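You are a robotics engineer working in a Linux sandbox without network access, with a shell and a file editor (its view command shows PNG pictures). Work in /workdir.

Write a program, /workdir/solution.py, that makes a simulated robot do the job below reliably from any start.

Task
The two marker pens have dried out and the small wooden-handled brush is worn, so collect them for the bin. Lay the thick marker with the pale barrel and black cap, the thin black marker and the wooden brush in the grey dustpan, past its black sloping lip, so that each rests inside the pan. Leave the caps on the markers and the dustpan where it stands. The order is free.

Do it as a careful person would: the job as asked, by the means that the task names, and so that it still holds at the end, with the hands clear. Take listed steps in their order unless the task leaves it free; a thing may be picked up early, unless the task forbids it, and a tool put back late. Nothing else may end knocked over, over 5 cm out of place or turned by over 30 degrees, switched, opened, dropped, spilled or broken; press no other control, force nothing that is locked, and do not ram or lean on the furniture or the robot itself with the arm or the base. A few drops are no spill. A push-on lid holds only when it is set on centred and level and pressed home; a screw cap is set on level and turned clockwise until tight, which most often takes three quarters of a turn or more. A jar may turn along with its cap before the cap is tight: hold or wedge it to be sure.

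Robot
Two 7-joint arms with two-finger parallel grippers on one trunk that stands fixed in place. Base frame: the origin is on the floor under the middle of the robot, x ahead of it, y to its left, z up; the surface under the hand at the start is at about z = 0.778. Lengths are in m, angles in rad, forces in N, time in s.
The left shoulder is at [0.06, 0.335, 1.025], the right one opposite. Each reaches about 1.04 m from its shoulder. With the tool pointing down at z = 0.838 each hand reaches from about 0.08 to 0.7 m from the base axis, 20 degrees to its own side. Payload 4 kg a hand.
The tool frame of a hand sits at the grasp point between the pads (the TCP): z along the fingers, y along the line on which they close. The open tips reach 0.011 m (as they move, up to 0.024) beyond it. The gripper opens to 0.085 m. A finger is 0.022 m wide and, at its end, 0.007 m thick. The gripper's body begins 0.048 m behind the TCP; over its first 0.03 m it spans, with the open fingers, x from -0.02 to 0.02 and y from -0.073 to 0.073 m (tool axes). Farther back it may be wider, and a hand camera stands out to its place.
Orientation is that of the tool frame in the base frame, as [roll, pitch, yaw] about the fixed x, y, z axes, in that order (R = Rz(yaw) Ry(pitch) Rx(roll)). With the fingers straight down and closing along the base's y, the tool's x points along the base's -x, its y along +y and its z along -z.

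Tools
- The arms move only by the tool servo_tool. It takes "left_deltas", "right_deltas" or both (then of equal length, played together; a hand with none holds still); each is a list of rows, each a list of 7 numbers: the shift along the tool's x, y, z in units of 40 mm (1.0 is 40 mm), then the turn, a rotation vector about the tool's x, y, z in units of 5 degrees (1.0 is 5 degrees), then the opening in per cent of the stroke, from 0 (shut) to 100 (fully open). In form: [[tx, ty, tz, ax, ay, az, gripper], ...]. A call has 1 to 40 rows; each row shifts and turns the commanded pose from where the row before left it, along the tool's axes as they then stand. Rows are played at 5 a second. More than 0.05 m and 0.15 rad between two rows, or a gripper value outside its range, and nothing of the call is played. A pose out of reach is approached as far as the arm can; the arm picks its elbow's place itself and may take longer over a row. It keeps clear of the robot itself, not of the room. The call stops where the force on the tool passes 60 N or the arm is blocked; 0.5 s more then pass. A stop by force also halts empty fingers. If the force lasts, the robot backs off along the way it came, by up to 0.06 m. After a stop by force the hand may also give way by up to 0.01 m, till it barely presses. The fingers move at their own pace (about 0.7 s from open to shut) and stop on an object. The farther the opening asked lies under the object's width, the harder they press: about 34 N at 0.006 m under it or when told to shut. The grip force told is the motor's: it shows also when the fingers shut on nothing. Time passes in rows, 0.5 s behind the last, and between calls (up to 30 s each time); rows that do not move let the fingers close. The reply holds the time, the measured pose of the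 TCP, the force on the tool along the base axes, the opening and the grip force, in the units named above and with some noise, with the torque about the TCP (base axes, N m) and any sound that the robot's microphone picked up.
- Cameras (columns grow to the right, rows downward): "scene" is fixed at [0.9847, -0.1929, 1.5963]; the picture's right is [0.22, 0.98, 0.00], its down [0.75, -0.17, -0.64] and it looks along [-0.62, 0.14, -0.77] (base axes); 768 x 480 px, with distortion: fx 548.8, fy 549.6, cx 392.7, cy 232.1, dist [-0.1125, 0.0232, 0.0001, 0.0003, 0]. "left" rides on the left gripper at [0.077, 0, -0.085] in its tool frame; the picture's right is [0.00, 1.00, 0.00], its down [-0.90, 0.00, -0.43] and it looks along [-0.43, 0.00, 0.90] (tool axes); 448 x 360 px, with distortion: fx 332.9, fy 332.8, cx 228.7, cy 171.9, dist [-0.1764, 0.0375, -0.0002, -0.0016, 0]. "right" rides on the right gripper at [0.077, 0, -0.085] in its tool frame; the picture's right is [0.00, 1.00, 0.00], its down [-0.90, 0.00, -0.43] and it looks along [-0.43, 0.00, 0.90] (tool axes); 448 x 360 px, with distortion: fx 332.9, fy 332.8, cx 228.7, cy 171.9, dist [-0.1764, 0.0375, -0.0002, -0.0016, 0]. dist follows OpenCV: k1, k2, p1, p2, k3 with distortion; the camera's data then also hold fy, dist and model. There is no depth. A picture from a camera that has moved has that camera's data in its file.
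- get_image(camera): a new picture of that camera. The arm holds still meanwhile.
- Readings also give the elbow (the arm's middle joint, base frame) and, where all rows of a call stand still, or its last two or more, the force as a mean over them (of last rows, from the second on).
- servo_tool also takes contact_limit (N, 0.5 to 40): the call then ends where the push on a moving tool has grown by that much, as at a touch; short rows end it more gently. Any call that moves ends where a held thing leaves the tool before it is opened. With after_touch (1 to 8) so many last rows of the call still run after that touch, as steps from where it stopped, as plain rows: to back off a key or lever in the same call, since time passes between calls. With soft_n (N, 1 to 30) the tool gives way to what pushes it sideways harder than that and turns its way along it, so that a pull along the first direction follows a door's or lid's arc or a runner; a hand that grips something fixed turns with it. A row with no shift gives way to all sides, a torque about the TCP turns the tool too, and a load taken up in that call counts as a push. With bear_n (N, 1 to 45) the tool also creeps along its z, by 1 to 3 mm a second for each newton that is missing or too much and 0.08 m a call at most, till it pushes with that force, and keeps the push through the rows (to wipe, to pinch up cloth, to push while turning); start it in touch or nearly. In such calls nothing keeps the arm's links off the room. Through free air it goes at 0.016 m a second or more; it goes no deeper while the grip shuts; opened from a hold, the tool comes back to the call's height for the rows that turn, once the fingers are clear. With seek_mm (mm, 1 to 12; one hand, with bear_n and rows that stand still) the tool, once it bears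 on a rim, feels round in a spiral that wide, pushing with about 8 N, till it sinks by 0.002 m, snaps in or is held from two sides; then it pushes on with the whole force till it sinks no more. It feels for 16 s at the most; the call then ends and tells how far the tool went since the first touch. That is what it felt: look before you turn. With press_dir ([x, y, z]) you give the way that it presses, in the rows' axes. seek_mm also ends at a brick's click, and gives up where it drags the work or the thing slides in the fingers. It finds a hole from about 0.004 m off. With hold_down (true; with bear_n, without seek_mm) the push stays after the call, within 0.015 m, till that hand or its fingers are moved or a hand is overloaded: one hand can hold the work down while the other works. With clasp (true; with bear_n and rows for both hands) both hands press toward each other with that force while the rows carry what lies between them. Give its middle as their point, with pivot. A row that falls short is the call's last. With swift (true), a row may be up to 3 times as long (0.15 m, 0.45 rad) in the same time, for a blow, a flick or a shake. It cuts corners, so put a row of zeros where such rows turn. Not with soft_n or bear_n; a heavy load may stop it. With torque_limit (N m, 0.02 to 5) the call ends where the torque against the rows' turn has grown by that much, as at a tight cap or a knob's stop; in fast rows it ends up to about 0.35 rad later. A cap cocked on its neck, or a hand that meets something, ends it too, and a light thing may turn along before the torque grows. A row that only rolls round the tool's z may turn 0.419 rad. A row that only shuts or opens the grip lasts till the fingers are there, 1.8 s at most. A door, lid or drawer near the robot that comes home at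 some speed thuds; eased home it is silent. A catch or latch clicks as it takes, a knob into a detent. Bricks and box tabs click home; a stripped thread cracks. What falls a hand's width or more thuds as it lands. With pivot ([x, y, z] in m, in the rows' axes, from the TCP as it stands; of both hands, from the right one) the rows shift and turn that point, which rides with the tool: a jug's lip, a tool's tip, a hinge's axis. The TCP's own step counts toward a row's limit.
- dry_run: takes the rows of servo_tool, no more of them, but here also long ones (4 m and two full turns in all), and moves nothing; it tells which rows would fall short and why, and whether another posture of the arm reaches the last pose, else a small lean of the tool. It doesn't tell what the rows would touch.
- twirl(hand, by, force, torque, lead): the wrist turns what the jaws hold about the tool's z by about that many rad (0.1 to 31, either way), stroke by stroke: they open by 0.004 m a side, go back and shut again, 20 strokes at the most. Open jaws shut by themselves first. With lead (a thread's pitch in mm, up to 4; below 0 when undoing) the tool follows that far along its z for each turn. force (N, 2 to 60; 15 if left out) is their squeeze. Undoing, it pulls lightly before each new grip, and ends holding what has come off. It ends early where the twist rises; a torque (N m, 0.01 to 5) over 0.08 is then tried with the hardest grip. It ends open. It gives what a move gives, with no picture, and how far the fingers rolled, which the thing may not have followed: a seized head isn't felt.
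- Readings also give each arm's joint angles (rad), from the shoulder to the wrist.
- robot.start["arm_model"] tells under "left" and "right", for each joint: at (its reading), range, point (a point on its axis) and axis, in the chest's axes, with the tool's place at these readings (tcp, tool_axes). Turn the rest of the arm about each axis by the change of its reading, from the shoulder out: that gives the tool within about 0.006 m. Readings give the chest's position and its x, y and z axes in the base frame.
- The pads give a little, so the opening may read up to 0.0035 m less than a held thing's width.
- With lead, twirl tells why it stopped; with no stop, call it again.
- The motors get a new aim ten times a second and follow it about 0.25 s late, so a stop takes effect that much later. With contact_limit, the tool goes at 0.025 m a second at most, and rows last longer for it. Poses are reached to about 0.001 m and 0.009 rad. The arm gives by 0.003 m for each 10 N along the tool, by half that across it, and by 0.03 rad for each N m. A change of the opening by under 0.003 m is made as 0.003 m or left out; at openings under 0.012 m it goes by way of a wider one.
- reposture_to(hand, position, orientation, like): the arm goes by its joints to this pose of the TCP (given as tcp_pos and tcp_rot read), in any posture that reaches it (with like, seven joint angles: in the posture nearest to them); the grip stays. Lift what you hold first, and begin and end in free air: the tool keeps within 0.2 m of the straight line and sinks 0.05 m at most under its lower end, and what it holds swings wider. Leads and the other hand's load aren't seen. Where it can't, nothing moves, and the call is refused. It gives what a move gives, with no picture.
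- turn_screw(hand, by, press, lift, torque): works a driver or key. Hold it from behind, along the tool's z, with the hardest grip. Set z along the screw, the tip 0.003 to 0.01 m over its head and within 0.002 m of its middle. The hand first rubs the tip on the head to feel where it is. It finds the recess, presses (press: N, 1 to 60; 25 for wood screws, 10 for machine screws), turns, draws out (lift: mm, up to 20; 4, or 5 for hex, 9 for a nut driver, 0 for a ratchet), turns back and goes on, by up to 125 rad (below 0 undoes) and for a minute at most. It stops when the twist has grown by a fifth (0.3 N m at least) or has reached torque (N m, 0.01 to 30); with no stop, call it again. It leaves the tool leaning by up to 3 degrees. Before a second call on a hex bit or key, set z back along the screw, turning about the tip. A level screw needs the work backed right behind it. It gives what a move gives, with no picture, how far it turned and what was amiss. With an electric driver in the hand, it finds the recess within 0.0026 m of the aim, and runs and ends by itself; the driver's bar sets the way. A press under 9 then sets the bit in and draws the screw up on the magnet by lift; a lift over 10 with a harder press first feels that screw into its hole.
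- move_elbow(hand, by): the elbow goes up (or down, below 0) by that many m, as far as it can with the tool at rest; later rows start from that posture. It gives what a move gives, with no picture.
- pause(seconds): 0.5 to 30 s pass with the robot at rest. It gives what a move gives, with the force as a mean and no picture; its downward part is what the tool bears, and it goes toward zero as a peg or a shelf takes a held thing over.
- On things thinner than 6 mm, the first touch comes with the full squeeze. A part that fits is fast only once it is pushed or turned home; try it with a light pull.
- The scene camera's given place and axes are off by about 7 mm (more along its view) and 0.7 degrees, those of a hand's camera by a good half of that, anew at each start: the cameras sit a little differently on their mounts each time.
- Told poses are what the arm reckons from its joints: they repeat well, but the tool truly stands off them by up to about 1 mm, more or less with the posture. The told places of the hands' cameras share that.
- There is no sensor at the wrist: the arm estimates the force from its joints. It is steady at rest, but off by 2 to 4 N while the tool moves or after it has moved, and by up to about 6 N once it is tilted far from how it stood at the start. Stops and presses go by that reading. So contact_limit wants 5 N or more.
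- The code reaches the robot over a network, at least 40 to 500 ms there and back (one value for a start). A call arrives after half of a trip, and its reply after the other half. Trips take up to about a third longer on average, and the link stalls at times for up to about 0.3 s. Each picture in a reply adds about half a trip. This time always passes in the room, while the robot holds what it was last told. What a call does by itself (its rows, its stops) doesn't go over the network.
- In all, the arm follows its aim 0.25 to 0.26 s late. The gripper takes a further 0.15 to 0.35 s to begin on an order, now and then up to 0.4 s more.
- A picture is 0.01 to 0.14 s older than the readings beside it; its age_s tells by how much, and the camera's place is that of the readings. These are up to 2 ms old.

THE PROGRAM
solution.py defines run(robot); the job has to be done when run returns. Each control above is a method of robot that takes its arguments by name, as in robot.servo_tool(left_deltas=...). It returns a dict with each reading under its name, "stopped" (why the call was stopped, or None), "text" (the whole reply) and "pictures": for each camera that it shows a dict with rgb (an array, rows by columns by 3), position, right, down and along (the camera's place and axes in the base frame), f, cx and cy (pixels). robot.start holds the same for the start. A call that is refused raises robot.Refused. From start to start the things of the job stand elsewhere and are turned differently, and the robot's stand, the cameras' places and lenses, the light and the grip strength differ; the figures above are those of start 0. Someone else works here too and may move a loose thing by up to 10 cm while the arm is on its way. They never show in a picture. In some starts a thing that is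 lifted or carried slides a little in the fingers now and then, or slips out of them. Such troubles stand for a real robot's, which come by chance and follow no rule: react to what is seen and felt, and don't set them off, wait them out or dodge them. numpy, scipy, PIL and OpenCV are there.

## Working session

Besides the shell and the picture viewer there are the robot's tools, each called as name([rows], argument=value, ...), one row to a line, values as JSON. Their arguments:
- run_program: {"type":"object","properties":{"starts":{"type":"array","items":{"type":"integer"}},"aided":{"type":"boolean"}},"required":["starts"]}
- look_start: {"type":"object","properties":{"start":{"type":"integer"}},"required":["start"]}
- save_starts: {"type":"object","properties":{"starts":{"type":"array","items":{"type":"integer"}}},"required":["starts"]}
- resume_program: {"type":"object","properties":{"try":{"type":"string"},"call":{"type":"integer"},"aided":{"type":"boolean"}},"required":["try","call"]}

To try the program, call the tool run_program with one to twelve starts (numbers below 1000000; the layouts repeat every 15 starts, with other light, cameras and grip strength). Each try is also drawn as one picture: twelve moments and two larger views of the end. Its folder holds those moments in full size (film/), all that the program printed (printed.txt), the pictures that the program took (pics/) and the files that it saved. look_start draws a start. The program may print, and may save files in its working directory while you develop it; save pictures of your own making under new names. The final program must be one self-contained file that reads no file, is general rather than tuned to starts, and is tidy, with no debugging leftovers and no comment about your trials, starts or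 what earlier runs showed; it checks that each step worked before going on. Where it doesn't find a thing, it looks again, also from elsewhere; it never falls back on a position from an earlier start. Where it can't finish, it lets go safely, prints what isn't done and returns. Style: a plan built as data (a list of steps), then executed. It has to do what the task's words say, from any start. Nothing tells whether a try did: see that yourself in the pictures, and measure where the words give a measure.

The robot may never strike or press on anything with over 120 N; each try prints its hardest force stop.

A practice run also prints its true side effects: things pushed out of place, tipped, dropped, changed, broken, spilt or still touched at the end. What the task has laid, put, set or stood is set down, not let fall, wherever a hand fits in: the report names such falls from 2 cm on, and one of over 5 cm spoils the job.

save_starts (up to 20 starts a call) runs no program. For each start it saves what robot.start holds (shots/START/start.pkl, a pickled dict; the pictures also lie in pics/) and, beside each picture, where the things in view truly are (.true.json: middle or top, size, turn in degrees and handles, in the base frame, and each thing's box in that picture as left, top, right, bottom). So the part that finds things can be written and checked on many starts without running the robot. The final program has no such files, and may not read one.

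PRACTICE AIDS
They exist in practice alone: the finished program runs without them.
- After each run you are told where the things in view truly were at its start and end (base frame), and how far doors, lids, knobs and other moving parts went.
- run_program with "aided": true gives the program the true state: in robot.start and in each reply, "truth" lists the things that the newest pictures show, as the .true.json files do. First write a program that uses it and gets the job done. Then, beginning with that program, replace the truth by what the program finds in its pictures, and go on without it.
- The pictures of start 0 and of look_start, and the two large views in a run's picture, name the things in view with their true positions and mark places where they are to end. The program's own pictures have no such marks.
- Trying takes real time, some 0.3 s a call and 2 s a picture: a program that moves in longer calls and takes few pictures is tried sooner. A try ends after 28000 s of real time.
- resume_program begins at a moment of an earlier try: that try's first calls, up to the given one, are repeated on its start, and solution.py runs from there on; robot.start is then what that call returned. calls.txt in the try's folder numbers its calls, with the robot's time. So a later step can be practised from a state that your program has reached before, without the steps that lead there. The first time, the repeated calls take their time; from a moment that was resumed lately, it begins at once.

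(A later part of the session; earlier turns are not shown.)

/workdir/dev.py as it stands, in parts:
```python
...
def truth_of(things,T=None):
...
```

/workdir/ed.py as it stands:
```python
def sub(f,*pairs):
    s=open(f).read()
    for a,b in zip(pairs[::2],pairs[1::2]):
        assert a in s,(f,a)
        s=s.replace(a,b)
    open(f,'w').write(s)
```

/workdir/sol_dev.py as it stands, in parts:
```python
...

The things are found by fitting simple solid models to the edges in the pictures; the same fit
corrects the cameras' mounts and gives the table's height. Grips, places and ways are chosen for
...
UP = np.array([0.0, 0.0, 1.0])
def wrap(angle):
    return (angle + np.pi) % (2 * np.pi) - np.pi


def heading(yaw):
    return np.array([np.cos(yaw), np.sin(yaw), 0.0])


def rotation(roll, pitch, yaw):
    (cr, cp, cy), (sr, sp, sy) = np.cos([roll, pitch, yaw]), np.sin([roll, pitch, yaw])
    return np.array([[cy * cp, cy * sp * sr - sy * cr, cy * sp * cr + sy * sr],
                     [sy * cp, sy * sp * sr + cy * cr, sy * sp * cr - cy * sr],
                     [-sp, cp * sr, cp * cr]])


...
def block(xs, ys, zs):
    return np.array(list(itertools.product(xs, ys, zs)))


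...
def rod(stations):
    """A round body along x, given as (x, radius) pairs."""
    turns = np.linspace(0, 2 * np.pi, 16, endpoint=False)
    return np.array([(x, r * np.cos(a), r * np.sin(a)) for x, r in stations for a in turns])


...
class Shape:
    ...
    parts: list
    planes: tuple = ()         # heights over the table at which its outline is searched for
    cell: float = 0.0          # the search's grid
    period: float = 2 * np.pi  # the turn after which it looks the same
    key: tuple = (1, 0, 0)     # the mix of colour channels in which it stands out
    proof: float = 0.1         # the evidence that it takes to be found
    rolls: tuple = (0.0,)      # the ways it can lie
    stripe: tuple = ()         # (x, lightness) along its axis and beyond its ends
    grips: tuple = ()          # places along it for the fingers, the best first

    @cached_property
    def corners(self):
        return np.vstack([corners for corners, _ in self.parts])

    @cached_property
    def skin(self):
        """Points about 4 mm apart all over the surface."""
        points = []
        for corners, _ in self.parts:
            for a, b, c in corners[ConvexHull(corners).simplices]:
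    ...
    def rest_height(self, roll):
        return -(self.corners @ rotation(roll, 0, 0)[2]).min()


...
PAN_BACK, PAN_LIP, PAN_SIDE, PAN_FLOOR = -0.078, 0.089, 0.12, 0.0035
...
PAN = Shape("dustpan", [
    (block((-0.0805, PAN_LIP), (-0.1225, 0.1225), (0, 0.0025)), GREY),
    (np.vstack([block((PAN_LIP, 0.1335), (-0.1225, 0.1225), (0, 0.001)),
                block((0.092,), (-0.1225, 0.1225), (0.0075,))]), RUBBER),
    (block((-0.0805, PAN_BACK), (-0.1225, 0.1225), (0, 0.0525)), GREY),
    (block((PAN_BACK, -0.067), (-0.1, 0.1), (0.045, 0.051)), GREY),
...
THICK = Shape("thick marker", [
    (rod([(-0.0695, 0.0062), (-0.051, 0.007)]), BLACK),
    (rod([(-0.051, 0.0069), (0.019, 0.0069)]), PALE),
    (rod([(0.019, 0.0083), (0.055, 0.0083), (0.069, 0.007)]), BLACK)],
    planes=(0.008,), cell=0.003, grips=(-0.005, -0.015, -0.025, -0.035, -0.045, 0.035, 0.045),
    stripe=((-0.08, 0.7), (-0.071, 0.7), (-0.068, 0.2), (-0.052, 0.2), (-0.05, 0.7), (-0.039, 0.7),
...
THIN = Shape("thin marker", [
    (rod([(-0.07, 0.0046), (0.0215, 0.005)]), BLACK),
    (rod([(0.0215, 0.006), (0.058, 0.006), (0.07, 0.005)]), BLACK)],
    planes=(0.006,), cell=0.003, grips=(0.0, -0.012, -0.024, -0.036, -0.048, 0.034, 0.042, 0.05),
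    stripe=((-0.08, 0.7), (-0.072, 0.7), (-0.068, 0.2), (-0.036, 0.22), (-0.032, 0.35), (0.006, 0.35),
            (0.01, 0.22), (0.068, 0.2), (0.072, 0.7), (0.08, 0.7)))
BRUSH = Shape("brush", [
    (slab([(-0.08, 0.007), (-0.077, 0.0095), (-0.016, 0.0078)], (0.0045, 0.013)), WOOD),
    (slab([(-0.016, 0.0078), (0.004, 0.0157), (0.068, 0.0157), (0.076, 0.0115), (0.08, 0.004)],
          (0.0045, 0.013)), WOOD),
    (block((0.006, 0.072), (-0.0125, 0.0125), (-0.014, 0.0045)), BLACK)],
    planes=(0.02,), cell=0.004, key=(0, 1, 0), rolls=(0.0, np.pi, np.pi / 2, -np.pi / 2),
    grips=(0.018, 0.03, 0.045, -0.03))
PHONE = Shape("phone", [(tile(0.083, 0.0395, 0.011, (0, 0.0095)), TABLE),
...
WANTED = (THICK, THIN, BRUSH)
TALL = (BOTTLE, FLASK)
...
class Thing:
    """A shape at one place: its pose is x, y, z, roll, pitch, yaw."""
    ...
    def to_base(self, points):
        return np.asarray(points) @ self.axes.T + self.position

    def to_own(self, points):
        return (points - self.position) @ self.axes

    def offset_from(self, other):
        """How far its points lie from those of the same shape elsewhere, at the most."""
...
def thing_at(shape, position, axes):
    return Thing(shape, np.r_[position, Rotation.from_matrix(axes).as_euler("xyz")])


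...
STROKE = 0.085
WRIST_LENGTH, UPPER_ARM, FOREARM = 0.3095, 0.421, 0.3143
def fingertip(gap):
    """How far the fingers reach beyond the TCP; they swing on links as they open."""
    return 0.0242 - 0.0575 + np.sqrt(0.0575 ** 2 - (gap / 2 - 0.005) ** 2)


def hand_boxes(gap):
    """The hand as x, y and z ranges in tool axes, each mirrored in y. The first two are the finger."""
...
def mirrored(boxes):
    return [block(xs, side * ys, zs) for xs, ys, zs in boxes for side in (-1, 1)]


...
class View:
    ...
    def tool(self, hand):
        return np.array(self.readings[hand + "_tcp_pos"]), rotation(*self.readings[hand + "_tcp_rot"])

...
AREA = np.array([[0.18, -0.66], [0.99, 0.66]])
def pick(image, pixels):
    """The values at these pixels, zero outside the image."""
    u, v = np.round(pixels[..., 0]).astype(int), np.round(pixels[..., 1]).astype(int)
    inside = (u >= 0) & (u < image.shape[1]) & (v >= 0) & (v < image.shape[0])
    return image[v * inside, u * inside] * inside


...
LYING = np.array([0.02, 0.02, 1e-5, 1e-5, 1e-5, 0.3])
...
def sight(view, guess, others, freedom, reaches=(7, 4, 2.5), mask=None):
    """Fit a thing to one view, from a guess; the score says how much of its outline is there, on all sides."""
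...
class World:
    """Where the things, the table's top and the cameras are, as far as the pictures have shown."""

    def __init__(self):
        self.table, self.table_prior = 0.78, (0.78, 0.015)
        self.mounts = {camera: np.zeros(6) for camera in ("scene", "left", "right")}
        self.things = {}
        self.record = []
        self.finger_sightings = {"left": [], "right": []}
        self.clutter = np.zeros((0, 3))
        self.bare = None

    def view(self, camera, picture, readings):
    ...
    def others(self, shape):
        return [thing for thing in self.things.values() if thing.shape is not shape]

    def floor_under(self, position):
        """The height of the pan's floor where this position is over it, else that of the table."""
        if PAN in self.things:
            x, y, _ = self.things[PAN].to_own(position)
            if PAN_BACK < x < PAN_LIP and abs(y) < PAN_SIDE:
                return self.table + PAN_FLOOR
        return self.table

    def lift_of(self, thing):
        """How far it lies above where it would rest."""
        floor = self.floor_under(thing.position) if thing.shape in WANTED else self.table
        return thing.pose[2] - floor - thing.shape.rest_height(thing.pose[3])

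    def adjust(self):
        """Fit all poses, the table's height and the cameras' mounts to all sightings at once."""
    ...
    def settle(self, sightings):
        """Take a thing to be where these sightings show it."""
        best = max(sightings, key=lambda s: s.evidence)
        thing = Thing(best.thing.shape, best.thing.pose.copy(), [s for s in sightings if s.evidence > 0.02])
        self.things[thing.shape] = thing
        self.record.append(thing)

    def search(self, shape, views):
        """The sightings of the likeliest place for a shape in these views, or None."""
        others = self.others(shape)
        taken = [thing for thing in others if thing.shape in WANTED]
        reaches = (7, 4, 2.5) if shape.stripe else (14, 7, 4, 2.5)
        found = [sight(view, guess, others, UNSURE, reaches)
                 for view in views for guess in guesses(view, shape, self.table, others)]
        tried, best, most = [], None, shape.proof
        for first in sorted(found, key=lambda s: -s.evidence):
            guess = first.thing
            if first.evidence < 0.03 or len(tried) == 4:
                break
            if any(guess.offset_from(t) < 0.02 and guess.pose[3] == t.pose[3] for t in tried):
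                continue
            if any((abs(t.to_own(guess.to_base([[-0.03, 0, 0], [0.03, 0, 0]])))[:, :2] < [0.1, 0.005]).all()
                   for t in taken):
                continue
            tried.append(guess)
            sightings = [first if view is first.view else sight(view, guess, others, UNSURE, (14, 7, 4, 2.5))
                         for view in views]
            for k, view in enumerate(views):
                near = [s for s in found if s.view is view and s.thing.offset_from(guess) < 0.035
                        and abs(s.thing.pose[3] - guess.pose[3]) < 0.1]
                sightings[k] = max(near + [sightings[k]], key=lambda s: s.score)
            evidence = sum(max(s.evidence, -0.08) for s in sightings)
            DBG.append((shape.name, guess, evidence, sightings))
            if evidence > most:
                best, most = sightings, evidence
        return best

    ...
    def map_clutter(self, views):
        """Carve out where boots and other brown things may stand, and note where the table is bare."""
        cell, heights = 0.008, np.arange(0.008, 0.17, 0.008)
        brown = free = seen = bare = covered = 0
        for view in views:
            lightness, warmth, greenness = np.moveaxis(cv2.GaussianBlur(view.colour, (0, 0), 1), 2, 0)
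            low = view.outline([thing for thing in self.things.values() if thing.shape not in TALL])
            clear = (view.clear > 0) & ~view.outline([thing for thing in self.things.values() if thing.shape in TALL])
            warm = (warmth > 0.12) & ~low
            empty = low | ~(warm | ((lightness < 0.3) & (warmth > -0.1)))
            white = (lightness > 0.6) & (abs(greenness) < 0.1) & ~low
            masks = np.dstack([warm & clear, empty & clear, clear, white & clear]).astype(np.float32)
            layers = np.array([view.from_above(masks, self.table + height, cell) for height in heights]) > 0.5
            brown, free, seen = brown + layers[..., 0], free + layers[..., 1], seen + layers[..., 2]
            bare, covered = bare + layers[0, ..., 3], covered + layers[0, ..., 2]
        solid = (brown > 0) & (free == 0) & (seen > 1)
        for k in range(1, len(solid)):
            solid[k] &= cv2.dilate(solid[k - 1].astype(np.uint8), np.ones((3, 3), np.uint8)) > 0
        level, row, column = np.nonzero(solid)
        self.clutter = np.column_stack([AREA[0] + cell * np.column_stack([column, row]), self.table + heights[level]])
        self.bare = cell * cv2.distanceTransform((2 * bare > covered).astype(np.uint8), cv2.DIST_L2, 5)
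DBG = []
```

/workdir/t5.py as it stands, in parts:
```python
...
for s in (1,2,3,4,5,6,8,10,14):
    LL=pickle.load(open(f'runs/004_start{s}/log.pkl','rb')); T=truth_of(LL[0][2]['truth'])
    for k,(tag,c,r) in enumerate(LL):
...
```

```bash
cd /workdir && cat > src/d_planning.py <<'E'


# ---------------------------------------------------------------- choosing grips, places and ways

class Trouble(Exception):
    """A step that did not work, or cannot be made."""


# A tool's pose is x, y, z, roll, lean, yaw. With no roll and lean it points down; the lean tips
# the wrist toward the heading, away from the hand's camera.
SIDE = {"left": 1, "right": -1}
STRETCH, TWIST_LIMIT = UPPER_ARM + FOREARM - 0.012, 2.8
HOVER, CARRY, CRUISE = 0.05, 0.032, 0.13
PLAY = 0.012  # how much wider than a thing the fingers open to take it


def tool_axes(pose):
    return rotation(pose[3], 0, pose[5]) @ rotation(0, np.pi + pose[4], 0)


def raised(pose, height):
    return pose + [0, 0, height, 0, 0, 0]


def placed(points, pose):
    return points @ tool_axes(pose).T + pose[:3]


def steps_between(a, b, shift=0.02, turn=0.1):
    return int(np.ceil(max(np.linalg.norm((b - a)[:3]) / shift, np.linalg.norm((b - a)[3:]) / turn)))


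def wrist(hand, pose):
    """Where the wrist is, seen from the shoulder."""
    return placed(-WRIST_LENGTH * UP, pose) - [0.06, SIDE[hand] * 0.335, 1.025]


def twist(hand, pose):
    """About where the last joint stands with the elbow up, but for whole turns."""
    x, y, _ = wrist(hand, pose)
    return np.pi - SIDE[hand] * (pose[5] - np.arctan2(y, x))


def wound(hand, pose, joint=0.0):
    """The same pose, its yaw counted so that the last joint comes out nearest to this angle."""
    turns = np.round((twist(hand, pose) - joint) / (2 * np.pi))
    return pose + [0, 0, 0, 0, 0, SIDE[hand] * 2 * np.pi * turns]


def strain(hand, pose):
    """A cost for coming near the arm's limits; infinite beyond them."""
    stretch, turn = np.linalg.norm(wrist(hand, pose)), abs(wrap(twist(hand, pose)))
    if not 0.27 < stretch < STRETCH or turn > TWIST_LIMIT:
        return np.inf
    return np.interp(stretch, [0.27, 0.35, STRETCH - 0.03, STRETCH], [3, 0, 0, 1.5]) + 2 * max(0, turn - 2.4)


def hand_points(gap):
    """Points all over the fingers, and over the rest of the hand up to the wrist."""
    def surface(box, spacing):
        points = block(*(np.linspace(low, high, int((high - low) / spacing) + 2) for low, high in box))
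        points = points[(points[:, :, None] == box).any(axis=(1, 2))]
        return np.vstack([points, points * [1, -1, 1]])

    boxes = hand_boxes(gap)
    neck = rod([(-z, 0.043 if z < 0.24 else 0.06) for z in np.arange(0.104, 0.36, 0.008)])[:, ::-1]
    return (np.vstack([surface(box, 0.006) for box in boxes[:2]]),
            np.vstack([surface(box, 0.011) for box in boxes[2:]] + [neck]))


class Room:
    """How high things stand over each spot of the table, and the same with ever wider margins round them."""
    CELL, LEVELS = 0.002, 16

    def __init__(self, world, without=None):
        self.size = np.ceil((AREA[1] - AREA[0]) / self.CELL).astype(int)
        skins = [np.zeros((0, 3))]
        for thing in world.others(without):
            skin = thing.shape.skin
            skins.append(thing.to_base(skin[skin[:, 2] > 0.008] if thing.shape is PAN else skin))
        heights = np.maximum(cv2.morphologyEx(self.heights(np.vstack(skins)), cv2.MORPH_CLOSE, np.ones((3, 3))),
                             cv2.dilate(self.heights(world.clutter), np.ones((5, 5))))
        roofs = []
        for level in range(self.LEVELS):
            disc = np.hypot(*np.mgrid[-level:level + 1, -level:level + 1]) <= level + 0.3
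            roofs.append(cv2.dilate(heights, disc.astype(np.uint8)) + 0.7 * level * self.CELL)
        self.roofs = np.array(roofs)

    def cells(self, points):
        return tuple(np.clip(np.round((points[:, :2] - AREA[0]) / self.CELL).astype(int), 0, self.size - 1).T)

    def heights(self, points):
        heights = np.zeros(self.size, np.float32)
        np.maximum.at(heights, self.cells(points), points[:, 2])
        return heights

    def clearance(self, points):
        points = points[self.roofs[-1][self.cells(points)] > points[:, 2]]
        rows, columns = self.cells(points)
        return self.CELL * ((self.roofs[:, rows, columns] <= points[:, 2]).all(axis=1).sum() - 1)

    def lift(self, points, margin):
        """How much higher the points must be to keep this margin."""
        level = int(np.clip(margin / self.CELL + 0.01, 0, self.LEVELS - 1))
        return max(0.0, (self.roofs[level][self.cells(points)] - points[:, 2]).max())

    def squeeze(self, points, least, ample):
        """A cost for coming near things; infinite with less than the least clearance."""
        clearance = self.clearance(points)
        return np.inf if clearance < least - 1e-6 else 12 * max(0.0, 1 - clearance / ample) ** 2


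@dataclass(frozen=True)
class Grip:
    """How the hand stands to a thing that it holds."""
    along: float
    beside: float
    width: float
    flip: float
    lean: float
    roll: float

    def pose_for(self, thing):
        """The tool's pose for the thing lying there: the fingertips just clear what it lies on."""
        lean = self.lean + thing.pose[4] * np.cos(self.flip)
        pose = np.array([0, 0, 0, self.roll, lean, thing.pose[5] + self.flip])
        tips = thing.to_base([self.along, 0, 0]) + self.beside * heading(thing.pose[5] + np.pi / 2)
        pose[:3] = tips - fingertip(self.width) * tool_axes(pose)[:, 2]
        underside = tips[2] - thing.shape.rest_height(thing.pose[3])
        return raised(pose, underside + thing.shape.spare - lowest(pose, self.width))

    def carried(self, thing, pose):
        """Where the thing is when the tool has taken it to this pose."""
        grasp = self.pose_for(thing)
        turn = tool_axes(pose) @ tool_axes(grasp).T
        return thing_at(thing.shape, pose[:3] + turn @ (thing.position - grasp[:3]), turn @ thing.axes)

    def load(self, thing):
        """Points all over the held thing, in the tool's frame."""
        grasp = self.pose_for(thing)
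        return (thing.to_base(np.vstack([thing.shape.corners, thing.shape.skin[::3]])) - grasp[:3]) @ tool_axes(grasp)


def lowest(pose, gap):
    """The height of the fingers' lowest corner."""
    return placed(np.vstack(mirrored(hand_boxes(gap)[:1])), pose)[:, 2].min()


def grips_on(thing, room):
    """The grips with room for the hand, each with its cost, the best first."""
    skin = thing.shape.skin @ rotation(thing.pose[3], 0, 0).T
    found = []
    for rank, along in enumerate(thing.shape.grips):
        across = skin[abs(skin[:, 0] - along) < 0.011, 1]
        width, beside = np.ptp(across), (across.min() + across.max()) / 2
        fingers, body = hand_points(width + PLAY)
        for flip, lean, roll in np.radians(block((0, 180), range(-24, 31, 6), (-8, -4, 0, 4, 8))):
            grip = Grip(along, beside, width, flip, lean, roll)
            pose = grip.pose_for(thing)
            cost = 0.3 * rank + (8 if lean > 0 else 16) * lean ** 2 + 150 * roll ** 2
            cost += room.squeeze(placed(body, pose), 0.004, 0.02)
            if cost < np.inf:
                found.append((cost + room.squeeze(placed(fingers, pose), -1, 0.006), grip))
    return sorted(found, key=lambda pair: pair[0])


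def places_in_pan(thing, world):
    """Where the thing could lie on the pan's floor, with costs: best across it, from the back forward."""
    pan, shape, roll = world.things[PAN], thing.shape, thing.pose[3]
    found = []
    for yaw in np.radians(range(0, 360, 15)):
        corners = shape.corners @ rotation(roll, 0, yaw).T
        low, high = corners.min(axis=0), corners.max(axis=0)
        for x, y in itertools.product(np.arange(-0.04, 0.07, 0.004), np.arange(-0.08, 0.081, 0.01)):
            if -0.064 < x + low[0] and x + high[0] < PAN_LIP - 0.018 and max(-y - low[1], y + high[1]) < 0.098:
                position = pan.to_base([x, y, PAN_FLOOR - low[2]])
                cost = 150 * (x + high[0] + 0.04) + 30 * abs(y)
                found.append((cost, Thing(shape, np.r_[position, roll, 0, pan.pose[5] + yaw])))
    return sorted(found, key=lambda pair: pair[0])


def places_on_table(thing, world):
    """Bare spots of the table that both hands reach, with costs."""
    shape, roll = thing.shape, thing.pose[3]
    found = []
    for x, y, yaw in block(np.arange(0.34, 0.61, 0.02), np.arange(-0.2, 0.21, 0.02), np.radians(range(0, 360, 30))):
        place = Thing(shape, np.array([x, y, world.table + shape.rest_height(roll), roll, 0, yaw]))
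        axis = place.to_base(block(np.linspace(-0.08, 0.08, 9), [0], [0]))
        bare = pick(world.bare, (axis[:, :2] - AREA[0]) / world.CELL).min()
        stretch = np.hypot(x - 0.06, abs(y) + 0.335)
        if bare > 0.02 and stretch < 0.68 and all(world.floor_under(point) == world.table for point in axis):
            found.append((100 * max(0, 0.08 - bare) + 50 * max(0, stretch - 0.62), place))
    return sorted(found, key=lambda pair: pair[0])


def best_place(hand, grip, thing, places, room, bound=np.inf):
    """The cheapest of these places that the hand can lay the thing on: (cost, place or None)."""
    fingers, body = hand_points(grip.width + PLAY)
    start = wound(hand, grip.pose_for(thing))
    best = None
    for cost, place in places:
        if cost >= bound:
            break
        pose = wound(hand, grip.pose_for(place))
        cost += strain(hand, raised(pose, 0.07)) + 0.3 * abs(pose[5] - start[5])
        for points, least, ample in ((fingers, 0.002, 0.012), (grip.load(thing), 0.004, 0.016), (body, 0.004, 0.012)):
            if cost < bound:
                cost += room.squeeze(placed(points, pose), least, ample)
        if cost < bound:
            bound, best = cost, place
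    return bound, best


@dataclass
class Move:
    """Which hand takes a thing and how, and whether into the pan or to where the other hand can take it."""
    hand: str
    grip: Grip
    thing: Thing
    places: callable


def choose_move(thing, world, hands=tuple(SIDE)):
    room = Room(world, thing.shape)
    grips = grips_on(thing, room)
    bound, best = np.inf, None
    for places, detour in ((places_in_pan, 0), (places_on_table, 30)):
        listed = places(thing, world) if detour < bound else []
        for hand in hands:
            options = [(cost + strain(hand, raised(grip.pose_for(thing), HOVER)), grip) for cost, grip in grips]
            if places is places_on_table and hand != ("left" if thing.position[1] > 0 else "right"):
                continue
            for cost, grip in sorted(options, key=lambda pair: pair[0])[:12]:
                cost += detour + (1.5 if hand == "right" else 0)
                if cost < bound:
                    more, place = best_place(hand, grip, thing, listed, room, bound - cost)
                    if place:
                        bound, best = cost + more, Move(hand, grip, thing, places)
    if best is None:
        raise Trouble(f"no clear way to take the {thing.shape.name}")
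    return best


def find_way(hand, start, goal, points, room, margin, height=0.0):
    """Poses from start to goal, by two turning points, as short and as low as the margin round these points allows."""
    goal = wound(hand, goal)
    ends = [(end, room.clearance(placed(points, end))) for end in (start, goal)]

    def turning_points(end, distances):
        shifts = [np.zeros(3)] + [d * heading(a) for d in distances for a in np.radians(range(0, 360, 45))]
        return [raised(end + np.r_[shift, 0, 0, 0], max(0, height - end[2])) for shift in shifts]

    def leg(a, b):
        poses, cost = np.linspace(a, b, steps_between(a, b) + 1), 0.0
        for pose in poses:
            kept = min([margin] + [clearance + 0.25 * np.linalg.norm((pose - end) * [1, 1, 1, 0.1, 0.1, 0.1])
                                   for end, clearance in ends])
            lift = room.lift(placed(points, pose), kept) if kept >= 0 else 0
            pose[2] += lift
            stretch = np.linalg.norm(wrist(hand, pose))
            cost += np.interp(lift, [0, 0.01, 0.02, 0.3], [0, 0.3, 3, 20])
            cost += 5000 * max(0, stretch - STRETCH, 0.26 - stretch)
        return cost, poses

    routes = [(start, first, second, goal) for first in turning_points(start, (0.05, 0.11))
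              for second in turning_points(goal, (0.07, 0.14, 0.21))]
    lengths = [sum(steps_between(a, b) for a, b in zip(route, route[1:])) for route in routes]
    bound, best, known = np.inf, None, {}
    for cost, route in sorted(zip(lengths, routes), key=lambda pair: pair[0]):
        legs = []
        for a, b in zip(route, route[1:]):
            if cost < bound:
                key = a.tobytes() + b.tobytes()
                known[key] = known.get(key) or leg(a, b)
                cost += known[key][0]
                legs.append(known[key][1])
        if cost < bound:
            bound, best = cost, np.vstack([legs[0], legs[1][1:], legs[2][1:]])
    apart = abs(np.subtract.outer(*[np.arange(len(best))] * 2))
    best[:, 2] = (best[:, 2] - 0.025 * np.maximum(apart - 1, 0)).max(axis=1)
    return [*best, goal]
E
cat > src/e_arm.py <<'E'


# ---------------------------------------------------------------- moving

class Arm:
    """One arm; the readings of both are shared and kept up to date."""

    def __init__(self, robot, hand, readings):
        self.robot, self.hand, self.readings = robot, hand, readings
        self.opening = STROKE

    @property
    def gap(self):
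        return self.readings[self.hand + "_grip_width"]

    @property
    def holding(self):
        return self.opening == 0 and self.gap > 0.004

    @property
    def pose(self):
        axes = rotation(*self.readings[self.hand + "_tcp_rot"]) @ rotation(0, np.pi, 0)
        yaw, roll, lean = Rotation.from_matrix(axes).as_euler("ZXY")
        pose = np.r_[self.readings[self.hand + "_tcp_pos"], roll, lean, yaw]
        return wound(self.hand, pose, self.readings[self.hand + "_joint angles"][6])

    def play(self, way, step=0.03, rest=1, **limits):
        """Move through these poses in rows of at most this step; returns why the arm stopped, if it did."""
        rows, last = [], self.pose
        for pose in way:
            between = np.linspace(last, pose, steps_between(last, pose, step, 0.11) + 1)
            for a, b in zip(between, between[1:]):
                turn = Rotation.from_matrix(tool_axes(a).T @ tool_axes(b)).as_rotvec(degrees=True)
                rows.append([*(b - a)[:3] @ tool_axes(a) / 0.04, *turn / 5])
            last = pose
        rows = [[*map(float, row), float(100 * (self.opening / STROKE))] for row in rows + [[0] * 6] * rest]
        for first in range(0, len(rows), 40):
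            reply = self.robot.servo_tool(**{self.hand + "_deltas": rows[first:first + 40]}, **limits)
            self.readings.update(reply)
            if reply["stopped"]:
                return reply["stopped"]
        return None

    def follow(self, way, step=0.03):
        """Move through free air, and make sure that the tool got there."""
        for poses in (way, way[-1:]):
            stopped = self.play(poses, step)
            if stopped:
                raise Trouble(stopped)
            if steps_between(self.pose, way[-1], 0.003, 0.03) <= 1:
                return
        raise Trouble(f"the {self.hand} arm fell short")

    def rise(self, height, step=0.01):
        self.follow([raised(self.pose, height)], step)

    def feel_down(self, pose):
        """Creep toward this pose; returns whether something stopped the tool."""
        return bool(self.play([pose], step=0.0015, rest=0, contact_limit=6))

    def open(self, opening):
        self.opening = min(opening, STROKE)
        self.play([], rest=4)
E
cat > src/f_job.py <<'E'


# ---------------------------------------------------------------- the job

def lookout(x, y, z, lean, yaw):
    return np.array([x, y, z, 0, np.radians(lean), np.radians(yaw)])


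# Poses from which the hands' cameras cover the table, a second set of them, and the hands' places of rest.
LOOKOUTS = [("left", lookout(0.47, 0.3, 1.16, -4, 25)), ("right", lookout(0.4, -0.22, 1.14, 12, -10)),
            ("left", lookout(0.44, 0.12, 1.12, 8, 5)), ("left", lookout(0.59, 0.13, 1.09, 0, 80))]
OTHER_LOOKOUTS = [("left", lookout(0.55, 0.3, 1.12, 15, 180)), ("left", lookout(0.5, 0.0, 1.1, 15, 240)),
                  ("right", lookout(0.56, -0.2, 1.1, 10, -80)), ("right", lookout(0.42, -0.42, 1.14, 15, -170))]
HOME = dict(LOOKOUTS[:2])
PARKED = {"left": lookout(0.27, 0.6, 1.15, 0, 110), "right": lookout(0.27, -0.6, 1.15, 0, -110)}


class Job:
    """The steps of the plan. Each checks its own outcome and raises Trouble if it is not as it should be."""

    def __init__(self, robot):
        self.robot, self.readings = robot, dict(robot.start)
        self.arms = {hand: Arm(robot, hand, self.readings) for hand in SIDE}
        self.arm = self.arms["left"]
        self.world = World()
        self.move = self.place = None
        self.seen = {}
        self.done = set()

    # -------- looking

    def picture(self, camera):
        picture = self.robot.get_image(camera=camera)["pictures"][camera]
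        return self.world.view(camera, picture, dict(self.readings))

    def look(self, camera):
        """Check the things against a new picture; returns whether all are still where they were."""
        held = self.move.grip.carried(self.move.thing, self.arm.pose) if self.arm.holding else None
        before = self.world.others(held and held.shape)
        self.seen = self.world.follow(self.picture(camera), held)
        return all(self.world.things[thing.shape].offset_from(thing) < 0.008 for thing in before)

    def found(self, shape):
        if shape not in self.world.things:
            raise Trouble(f"the {shape.name} is nowhere to be seen")
        return self.world.things[shape]

    def in_sight(self, shape):
        """Where the last picture by itself puts a thing."""
        if shape not in self.seen:
            raise Trouble(f"the {shape.name} is not seen where it was")
        return self.seen[shape].thing

    # -------- getting about

    def way_to(self, goal):
        arm, move = self.arm, self.move
        points = np.vstack(hand_points(arm.gap))
        if arm.holding:
            points = np.vstack([points, move.grip.load(move.thing)])
            return find_way(arm.hand, arm.pose, goal, points, Room(self.world, move.thing.shape), 0.018)
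        return find_way(arm.hand, arm.pose, goal, points, Room(self.world), 0.03, self.world.table + CRUISE)

    def go_watching(self, goal):
        """Go there leg by leg with a look after each; returns False as soon as something has been moved."""
        way = self.way_to(goal)
        for leg in np.array_split(way, -(-len(way) // 16)):
            self.arm.follow(leg)
            if not self.look("scene"):
                return False
        return self.look(self.arm.hand)

    def use(self, hand, room=np.inf):
        """Work with this hand from now on; the other gets out of the way unless it leaves this much room."""
        self.arm = self.arms["left" if hand == "right" else "right"]
        pose, parked = self.arm.pose, PARKED[self.arm.hand]
        if SIDE[self.arm.hand] * pose[1] < room and np.linalg.norm((pose - parked)[:3]) > 0.02:
            self.arm.follow(self.way_to(parked))
        self.arm = self.arms[hand]

    # -------- the steps

    def survey(self):
        """Look over the whole table, and from other places too if something is missing."""
        views = []
        for lookouts in (LOOKOUTS, OTHER_LOOKOUTS):
            for count, (hand, pose) in enumerate(lookouts):
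                self.use(hand, room=0.33 - SIDE[hand] * pose[1])
                self.arm.follow(self.way_to(pose))
                if self.arm.opening < STROKE:
                    self.arm.open(STROKE)
                views += [self.picture(camera) for camera in ([hand, "scene"] if count == 1 else [hand])]
            self.world.survey(views)
            if all(shape in self.world.things for shape in (PAN, *TALL, *WANTED)):
                break
        self.found(PAN)
        self.done = {shape for shape in WANTED if self.world.in_pan(shape)}

    def reach(self, shape):
        """Bring a hand over the thing, following it if it is moved meanwhile."""
        for _ in range(5):
            self.move = move = choose_move(self.found(shape), self.world)
            self.use(move.hand)
            opening = move.grip.width + PLAY
            if opening > self.arm.gap + 0.005 and self.arm.pose[2] < self.world.table + CRUISE:
                self.arm.follow(self.way_to(HOME[move.hand]))
            self.arm.open(opening)
            if self.go_watching(raised(move.grip.pose_for(move.thing), HOVER)):
                return
        raise Trouble(f"things round the {shape.name} keep moving")

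    def grip(self, shape):
        """Line up on the thing by the hand's camera, feel for what it lies on, and shut the fingers."""
        arm, world, grip = self.arm, self.world, self.move.grip
        arm.follow([raised(wound(arm.hand, grip.pose_for(self.in_sight(shape))), shape.hover)], step=0.012)
        if not self.look(arm.hand):
            raise Trouble(f"something near the {shape.name} has been moved")
        self.move.thing = thing = self.in_sight(shape)
        pose = wound(arm.hand, grip.pose_for(thing))
        arm.follow([raised(pose, shape.hover - 0.003)], step=0.005)
        tips = placed(fingertip(arm.gap) * UP, pose)
        touched = arm.feel_down(raised(pose, -0.008 - shape.spare))
        if touched:
            above = lowest(arm.pose, arm.gap) - world.floor_under(tips)
            if above > 0.007:
                raise Trouble(f"the fingers met something {1000 * above:.0f} mm over the {shape.name}'s floor")
            world.table_prior = (world.table + above, 0.0007)
            arm.rise(fingertip(grip.width) - fingertip(arm.gap) + shape.spare)
        arm.open(0)
        if not arm.holding or abs(arm.gap - grip.width) > 0.005:
            arm.open(grip.width + PLAY)
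            raise Trouble(f"the fingers did not shut on the {shape.name} as they should")

    def lift(self, shape):
        self.arm.rise(CARRY, step=0.006)
        self.check_hold(shape)

    def check_hold(self, shape):
        if not self.arm.holding:
            raise Trouble(f"the {shape.name} has slipped out")

    def carry(self, shape):
        """Bring the thing over a free place, choosing again if something is moved meanwhile."""
        move, world = self.move, self.world
        for _ in range(5):
            _, self.place = best_place(move.hand, move.grip, move.thing, move.places(move.thing, world),
                                       Room(world, shape))
            if self.place is None:
                raise Trouble(f"no free place for the {shape.name} is in reach")
            arrived = self.go_watching(raised(move.grip.pose_for(self.place), CARRY))
            self.check_hold(shape)
            if arrived:
                if move.places is places_in_pan:
                    self.in_sight(PAN)
                return
        raise Trouble("things round the place keep moving")

    def set_down(self, shape):
        """Lower the thing until it bears, and let go."""
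        pose = wound(self.arm.hand, self.move.grip.pose_for(self.place))
        touched = self.arm.feel_down(raised(pose, -0.008))
        self.check_hold(shape)
        if not touched or self.arm.pose[2] - pose[2] > 0.018:
            raise Trouble(f"the {shape.name} did not come to rest where it should")
        self.let_go()
        self.world.put(self.place)

    def let_go(self):
        self.arm.open(max(self.arm.gap, self.move.grip.width) + 0.009)
        self.arm.rise(0.065)

    def confirm(self, shape):
        """See that the thing has stayed where it was laid."""
        self.look(self.arm.hand)
        self.in_sight(shape)
        if self.move.places is places_in_pan and not self.world.in_pan(shape):
            raise Trouble(f"the {shape.name} does not lie inside the pan")

    def inspect(self):
        """Take the hand away, and see from above what lies in the pan."""
        self.arm.follow(self.way_to(HOME[self.arm.hand]))
        self.look("scene")
        seen = set(self.seen)
        self.use("right", room=0.2)
        pose = HOME["right"].copy()
        pose[:3] = self.found(PAN).position + [0, 0, 0.25]
        self.arm.follow(self.way_to(pose + [0, 0, 0, 0, 0, -0.5]))
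        self.look("right")
        seen |= set(self.seen)
        self.done = {shape for shape in WANTED if shape in seen and self.world.in_pan(shape)}
        for shape in (PAN, *WANTED):
            if shape not in seen and (shape is PAN or self.world.in_pan(shape)):
                raise Trouble(f"the {shape.name} is not seen where it was")

    def free_hand(self):
        """Put down whatever is held, on a bare spot if there is one, and draw back."""
        arm = self.arm
        if arm.holding:
            self.move.places = places_on_table
            try:
                self.carry(self.move.thing.shape)
            except Trouble as trouble:
                print("Putting it down on the spot:", trouble)
        if arm.holding:
            arm.feel_down(raised(arm.pose, self.world.table - arm.pose[2]))
            self.let_go()
        arm.follow(self.way_to(HOME[arm.hand]))


def make_plan(shapes, afresh):
    """The steps that bring these things into the pan, each as a method of Job and its arguments."""
    plan = [(Job.free_hand,), (Job.survey,)] if afresh else []
    for shape in shapes:
        plan += [(step, shape) for step in (Job.reach, Job.grip, Job.lift, Job.carry, Job.set_down, Job.confirm)]
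    return plan + [(Job.inspect,)]


def run(robot):
    job, order, afresh = Job(robot), [BRUSH, THICK, THIN], True
    for _ in range(12):
        plan, afresh = make_plan(order, afresh), False
        for step, *shapes in plan:
            if job.done.intersection(shapes):
                continue
            try:
                step(job, *shapes)
            except (Trouble, robot.Refused) as trouble:
                print(f"{step.__name__}: {trouble}")
                afresh = True
                break
        if not afresh and job.done == set(WANTED):
            print("Both markers and the brush lie in the dustpan.")
            return
    job.free_hand()
    print("Not in the dustpan:", ", ".join(shape.name for shape in WANTED if shape not in job.done))
E
python - <<'E'
from ed import sub
sub('src/a_shapes.py',
'''    grips: tuple = ()          # places along it for the fingers, the best first
''','''    grips: tuple = ()          # places along it for the fingers, the best first
    hover: float = 0.025       # how far over the grip the hand takes its last look
    spare: float = 0.0006      # how far the fingertips stay over its underside
''',
'grips=(0.018, 0.03, 0.045, -0.03))','grips=(0.018, 0.03, 0.045, -0.03), hover=0.038, spare=0.003)')
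sub('src/c_world.py',
'''as far as the pictures have shown."""
''','''as far as the pictures have shown."""
    CELL = 0.008
''',
'cell, heights = 0.008, np','cell, heights = self.CELL, np',
'''            if PAN_BACK < x < PAN_LIP and abs(y) < PAN_SIDE:
                return self.table + PAN_FLOOR
''','''            if PAN_BACK < x < 0.1335 and abs(y) < PAN_SIDE:
                return self.table + np.interp(x, [PAN_LIP, 0.092, 0.1335], [PAN_FLOOR, 0.0075, 0.001])
''',
'''    def lift_of(''','''    def in_pan(self, shape):
        """Whether all of it lies inside the pan, past the lip."""
        if shape not in self.things:
            return False
        x, y, _ = self.things[PAN].to_own(self.things[shape].to_base(shape.corners)).T
        return PAN_BACK - 0.008 < x.min() and x.max() < PAN_LIP - 0.004 and abs(y).max() < PAN_SIDE + 0.006

    def lift_of(''',
'''        thing = Thing(best.thing.shape, best.thing.pose.copy(), [s for s in sightings if s.evidence > 0.02])
        self.things[thing.shape] = thing
        self.record.append(thing)
''','''        self.put(Thing(best.thing.shape, best.thing.pose.copy(), [s for s in sightings if s.evidence > 0.02]))

    def put(self, thing):
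        self.things[thing.shape] = thing
        self.record.append(thing)

    def follow(self, view, held):
        """Check each thing against a new view, and search it for those that are gone; returns the sightings."""
        if held:
            self.things[held.shape] = held
        seen = {}
        for thing in self.others(held and held.shape):
            shape = thing.shape
            sighting = sight(view, thing, self.others(shape), LYING, (14, 7, 4, 2.5) if view.camera != "scene" else (4, 2.5))
            if sighting.edges.visible < 0.3:
                continue
            if sighting.score > 0.6 and sighting.thing.offset_from(thing) < 0.005:
                thing.sightings = thing.sightings[:4] + thing.sightings[4:][-3:] + [sighting]
                seen[shape] = sighting
                continue
            if sighting.evidence < shape.proof + 0.1:
                sighting = max([sighting] + (self.search(shape, [view]) or []), key=lambda s: s.evidence)
            if sighting.evidence > shape.proof:
                self.settle([sighting])
                seen[shape] = sighting
        self.adjust()
        return seen
''',
'''            DBG.append((shape.name, guess, evidence, sightings))
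''','','DBG = []\n','')
E
cat > dbg.py <<'E'


# ======== debugging wrapper
import pickle as _pk, time as _tm, traceback as _tb
_NAMES={'thick marker':'thick marker','thin marker':'thin marker','suede brush':'brush','mobile phone':'phone','earbud case':'earbud case','drinking bottle':'bottle','vacuum flask':'flask'}
def _truth_of(things,T):
    for t in things:
        if 'top' in t and t['name']=='dustpan': T['dustpan']=np.r_[t['top'][:2],t['top'][2]-.005,np.radians(t['yaw'])]
        n=_NAMES.get(t['name'])
        if not n: continue
        c=np.array(t['centre']); y=np.radians(t.get('yaw') or 0); pitch=np.radians(t.get('tilt') or 0)
        if 'marker' in n:
            cap=[u for u in things if u['name']==n+' cap']
            if not cap: continue
            d=np.array(cap[0]['centre'])-c; y0=np.arctan2(d[1],d[0]); y=min((y+np.pi/2,y-np.pi/2),key=lambda a:-np.cos(a-y0))
            if np.cos(y-y0)<.9995: y=y0
            c=c+.005*np.array([np.cos(y),np.sin(y),0]); pitch=-np.arcsin(d[2]/np.linalg.norm(d))
        if n in('phone','earbud case'): y+=np.pi/2
        if n in('phone','earbud case','bottle','flask'): c[2]=t['foot_top_z'][0]
        T[n]=np.r_[c,y,pitch]
    return T
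class _Spy:
    def __init__(s,r): s.r=r; s.start=r.start; s.Refused=r.Refused; s.log=[('start',{},r.start)]; s.f=open('ev.txt','w'); s.T={}; s.job=None; s.t=0; s.tr(r.start)
    def p(s,*a): print('%6.1f'%s.t,*a,file=s.f,flush=True)
    def tr(s,r):
        old=dict(s.T); _truth_of(r.get('truth',[]),s.T); j=s.job
        for n,v in s.T.items():
            if j and j.arm.opening==0 and j.move.thing.shape.name==n:
                h=j.arm.hand
                if h+'_tcp_pos' in r and v is not old.get(n): s.p('      held',np.round(1000*(v[:3]-r[h+'_tcp_pos'])@rotation(*r[h+'_tcp_rot'])),'pitch %.0f'%np.degrees(v[4]),'height %.0f'%(1000*(v[2]-s.T['dustpan'][2])))
            elif n in old and np.linalg.norm((v-old[n])[:3])>.003: s.p('   MOVED',n,np.round(old[n],3),np.round(v,3))
    def __getattr__(s,name):
        def f(**k):
            r=getattr(s.r,name)(**k); s.log.append((name,k,r)); s.t=r.get('time_s',s.t)
            if name!='get_image':
                h=k.get('hand') or ('left' if 'left_deltas' in k else 'right')
                s.p('    ',name[:5],h[0],len(k.get(h+'_deltas',[])),r[h+'_tcp_pos'],'F',r[h+'_force'],'g',r[h+'_grip_width'],r[h+'_grasp_force'],'q',np.round(r[h+'_joint angles'],1).tolist(),(r['stopped'] or '')[:100],[(q,r[q]) for q in r if q not in s.start and 'mean' not in q and 'stopped' not in q] or '')
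            s.tr(r); return r
        return f
_run=run
def run(robot):
    np.set_printoptions(precision=3,suppress=True,linewidth=200)
    spy=_Spy(robot); undo=[]
    def hook(o,n,f):
        g=getattr(o,n); undo.append((o,n,g))
        def w(*a,**k): return f(g,*a,**k)
        w.__name__=n; setattr(o,n,w)
    def err(t):
        v=spy.T.get(t.shape.name)
        return '' if v is None else '/e%.1f'%(1000*t.offset_from(Thing(t.shape,np.r_[v[:3],0,0,v[3]])))
    def step(g,j,*a):
        spy.job=j; spy.p(g.__name__.upper(),*[x.name for x in a],'call',len(spy.log))
        try: r=g(j,*a)
        except Exception as e: spy.p('  TROUBLE',g.__name__,e); raise
        if g.__name__=='survey': spy.p('  found',*['%s%s'%(t.shape.name[:5],err(t) or np.round(t.pose[[0,1,5]],3)) for t in j.world.things.values()],'table %.4f'%j.world.table,spy.T.get('dustpan',[0,0,''])[2])
        if g.__name__=='reach': m=j.move; spy.p('  move',m.hand,m.places.__name__,'along',m.grip.along,'w %.4f'%m.grip.width,np.degrees([m.grip.flip,m.grip.lean,m.grip.roll]),'clear',[Room(j.world,m.thing.shape).clearance(placed(p,m.grip.pose_for(m.thing))).round(3).item() for p in hand_points(m.grip.width+PLAY)])
        if g.__name__=='grip': spy.p('  table',j.world.table_prior)
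        if g.__name__=='confirm': P=j.world.things[PAN]; t=j.world.things[a[0]]; spy.p('  lies',P.to_own(t.position),np.degrees(wrap(t.pose[5]-P.pose[5])).round())
        return r
    for n in 'survey reach grip lift carry set_down confirm inspect free_hand'.split(): hook(Job,n,step)
    def follow(g,w,view,held):
        old=dict(w.things); t0=_tm.process_time(); r=g(w,view,held)
        spy.p('   look',view.camera,'#%d'%(len(spy.log)-1),*['%s %.2f/%.1f%s%s'%(q.name[:5],s.score,s.edges.visible,err(s.thing),' NEW%.0f'%(1000*w.things[q].offset_from(old[q])) if w.things[q] is not old[q] and not (held and held.shape is q) else '') for q,s in r.items()],'cpu %.1f'%(_tm.process_time()-t0)); return r
    hook(World,'follow',follow)
    try: _run(spy)
    except Exception: _tb.print_exc(); spy.p(_tb.format_exc())
    finally:
        spy.p('END cpu %.0f'%_tm.process_time())
        for o,n,g in undo: setattr(o,n,g)
        if not hasattr(type(robot),'replaying'): _pk.dump(spy.log,open('log.pkl','wb'))
E
cat > build.sh <<'E'
cat src/[a-z]_*.py > sol_dev.py
if [ "$1" = final ]; then cp sol_dev.py solution.py; elif [ "$1" = debug ]; then cat sol_dev.py dbg.py > solution.py; fi
E
sh build.sh debug
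cat > t6.py <<'E'
from dev import *; import sol_dev as S, time,sys
np.set_printoptions(precision=3,suppress=True,linewidth=200)
for s in (1,2,3,4,5,6,8,10,14):
    LL=pickle.load(open(f'runs/004_start{s}/log.pkl','rb')); T=truth_of(LL[0][2]['truth'])
    W=S.World(); V=[W.view(c,r['pictures'][c],r) for _,c,r in LL[3:7]]; W.survey(V)
    if S.FLASK not in W.things: W.put(S.Thing(S.FLASK,np.r_[T['flask'][:3],0,0,0])); W.map_clutter(V)
    print('start',s); at=S.wound('left',S.LOOKOUTS[3][1])
    for q in (S.BRUSH,S.THICK,S.THIN):
        t0=time.time(); m=S.choose_move(W.things[q],W); t1=time.time(); R=S.Room(W,q); g=m.grip; c,pl=S.best_place(m.hand,g,m.thing,m.places(m.thing,W),R); t2=time.time()
        H=S.hand_points(g.width+S.PLAY); a=S.wound(m.hand,g.pose_for(m.thing)); b=g.pose_for(pl)
        way=np.array(S.find_way(m.hand,S.raised(a,S.CARRY),S.raised(b,S.CARRY),np.vstack([*H,g.load(m.thing)]),R,.018)); t3=time.time()
        P=W.things[S.PAN]
        print('  ',q.name[:5],m.hand,m.places.__name__[7:],g.along,np.degrees([g.flip,g.lean,g.roll]),np.array([R.clearance(S.placed(p,x)) for x in (a,b) for p in H])*1000,P.to_own(pl.position)[:2],np.degrees(S.wrap(pl.pose[5]-P.pose[5])).round(),'way',len(way),'top %.3f'%(way[:,2].max()-a[2]),(way[:,2]-a[2]>.048).sum(),'str %.3f'%max(np.linalg.norm(S.wrist(m.hand,p)) for p in way),'t %.1f %.1f %.1f'%(t1-t0,t2-t1,t3-t2))
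        W.put(pl)
E
python t6.py
```

```text
start 1
   brush left in_pan 0.018 [0. 0. 0.] [30. 30. 30. 12.] [-0. -0.] 90.0 way 16 top 0.036 0 str 0.684 t 1.1 0.1 0.0
   thick left in_pan -0.015 [ 0.  6. -4.] [12. 20. 10. 14.] [ 0.048 -0.01 ] 90.0 way 21 top 0.036 0 str 0.689 t 5.6 0.4 0.0
   thin  left on_table 0.042 [ 0. 30. -4.] [ 2. 12. 30. 30.] [ 0.184 -0.06 ] 97.0 way 18 top 0.035 0 str 0.497 t 5.2 0.2 0.0
start 2
   brush left in_pan 0.018 [180.   0.   0.] [18. 30. 28. 12.] [-0. -0.] -90.0 way 16 top 0.036 0 str 0.586 t 0.9 0.1 0.0
   thick left in_pan -0.005 [0. 0. 0.] [ 8. 24. 12. 18.] [0.048 0.02 ] -90.0 way 22 top 0.037 0 str 0.647 t 5.8 0.4 0.0
   thin  left on_table -0.048 [  0. -12.  -4.] [20. 12. 30. 30.] [ 0.054 -0.191] 166.0 way 28 top 0.035 0 str 0.720 t 5.8 0.2 0.0
start 3
   brush left in_pan 0.018 [0. 0. 0.] [30. 28. 28. 12.] [-0. -0.] -90.0 way 14 top 0.036 0 str 0.683 t 0.9 0.1 0.0
   thick left in_pan -0.035 [180.   0.   0.] [30. 26. 12. 18.] [ 0.048 -0.   ] -90.0 way 23 top 0.036 0 str 0.679 t 5.7 0.4 0.0
   thin  left on_table -0.048 [ 0. -6. -4.] [20.  8. 28. 30.] [0.4  0.07] 1.0 way 23 top 0.035 0 str 0.724 t 5.1 0.2 0.1
start 4
   brush left in_pan 0.018 [0. 6. 0.] [30. 30. 28. 12.] [-0. -0.] -90.0 way 20 top 0.065 11 str 0.700 t 1.1 0.1 0.9
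   thick right in_pan -0.005 [180.  12.   4.] [ 6. 20. 10. 12.] [0.056 0.02 ] 90.0 way 30 top 0.065 8 str 0.702 t 8.8 0.5 0.5
   thin  left on_table -0.048 [  0. -12.  -8.] [18. 16. 30. 20.] [-0.261  0.12 ] 173.0 way 17 top 0.036 0 str 0.688 t 4.9 0.2 0.0
start 5
   brush left in_pan 0.018 [0. 0. 0.] [30. 30. 28. 12.] [-0. -0.] -90.0 way 27 top 0.049 3 str 0.685 t 1.0 0.1 0.4
   thick left in_pan -0.005 [0. 0. 0.] [ 6. 24. 12. 18.] [0.048 0.02 ] -90.0 way 36 top 0.065 9 str 0.692 t 4.9 0.4 0.6
   thin  left on_table -0.048 [ 0. -6. -8.] [22. 10. 30. 30.] [-0.176  0.377] 100.0 way 23 top 0.044 0 str 0.680 t 5.1 0.2 0.0
start 6
   brush left in_pan 0.018 [0. 0. 0.] [30. 30. 30. 12.] [-0. -0.] 90.0 way 17 top 0.036 0 str 0.666 t 0.9 0.1 0.0
   thick left in_pan -0.005 [0. 0. 0.] [ 6. 24. 12. 18.] [ 0.048 -0.02 ] 90.0 way 21 top 0.037 0 str 0.695 t 3.9 0.4 0.0
   thin  left on_table 0.042 [ 0. 30. -4.] [ 4. 12. 26. 26.] [0.341 0.079] 179.0 way 28 top 0.035 0 str 0.584 t 5.1 0.2 0.0
start 8
   brush left in_pan 0.018 [180.   0.   0.] [30. 30. 28. 12.] [-0. -0.] 90.0 way 21 top 0.040 0 str 0.672 t 0.9 0.1 0.1
   thick left in_pan -0.005 [0. 0. 0.] [ 6. 24. 12. 18.] [ 0.052 -0.02 ] -90.0 way 35 top 0.045 0 str 0.678 t 3.7 0.4 0.3
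   thin  left on_table 0.042 [ 0. 30. -4.] [ 6. 10. 30. 30.] [-0.136 -0.185] -65.0 way 16 top 0.035 0 str 0.458 t 5.1 0.2 0.0
start 10
   brush left in_pan 0.018 [180.   0.   0.] [30. 30. 28. 12.] [-0. -0.] -90.0 way 19 top 0.042 0 str 0.669 t 0.9 0.1 0.1
   thick left in_pan -0.005 [0. 0. 0.] [ 6. 24. 10. 18.] [0.048 0.02 ] 90.0 way 21 top 0.043 0 str 0.668 t 4.5 0.4 0.0
   thin  left on_table 0.042 [ 0. 30. -4.] [ 6. 10. 30. 28.] [-0.068  0.29 ] -99.0 way 23 top 0.035 0 str 0.538 t 4.9 0.2 0.0
start 14
   brush left in_pan 0.018 [0. 6. 0.] [30. 30. 28. 12.] [-0. -0.] -90.0 way 22 top 0.068 10 str 0.697 t 1.0 0.1 1.0
   thick right in_pan -0.005 [180.  12.   8.] [ 6. 22. 12. 10.] [ 0.06 -0.  ] 90.0 way 31 top 0.064 9 str 0.721 t 9.3 0.5 0.5
   thin  left on_table -0.048 [ 0. -6. -8.] [22. 12. 30. 28.] [-0.239  0.143] -71.0 way 20 top 0.122 6 str 0.736 t 5.1 0.2 0.1
```

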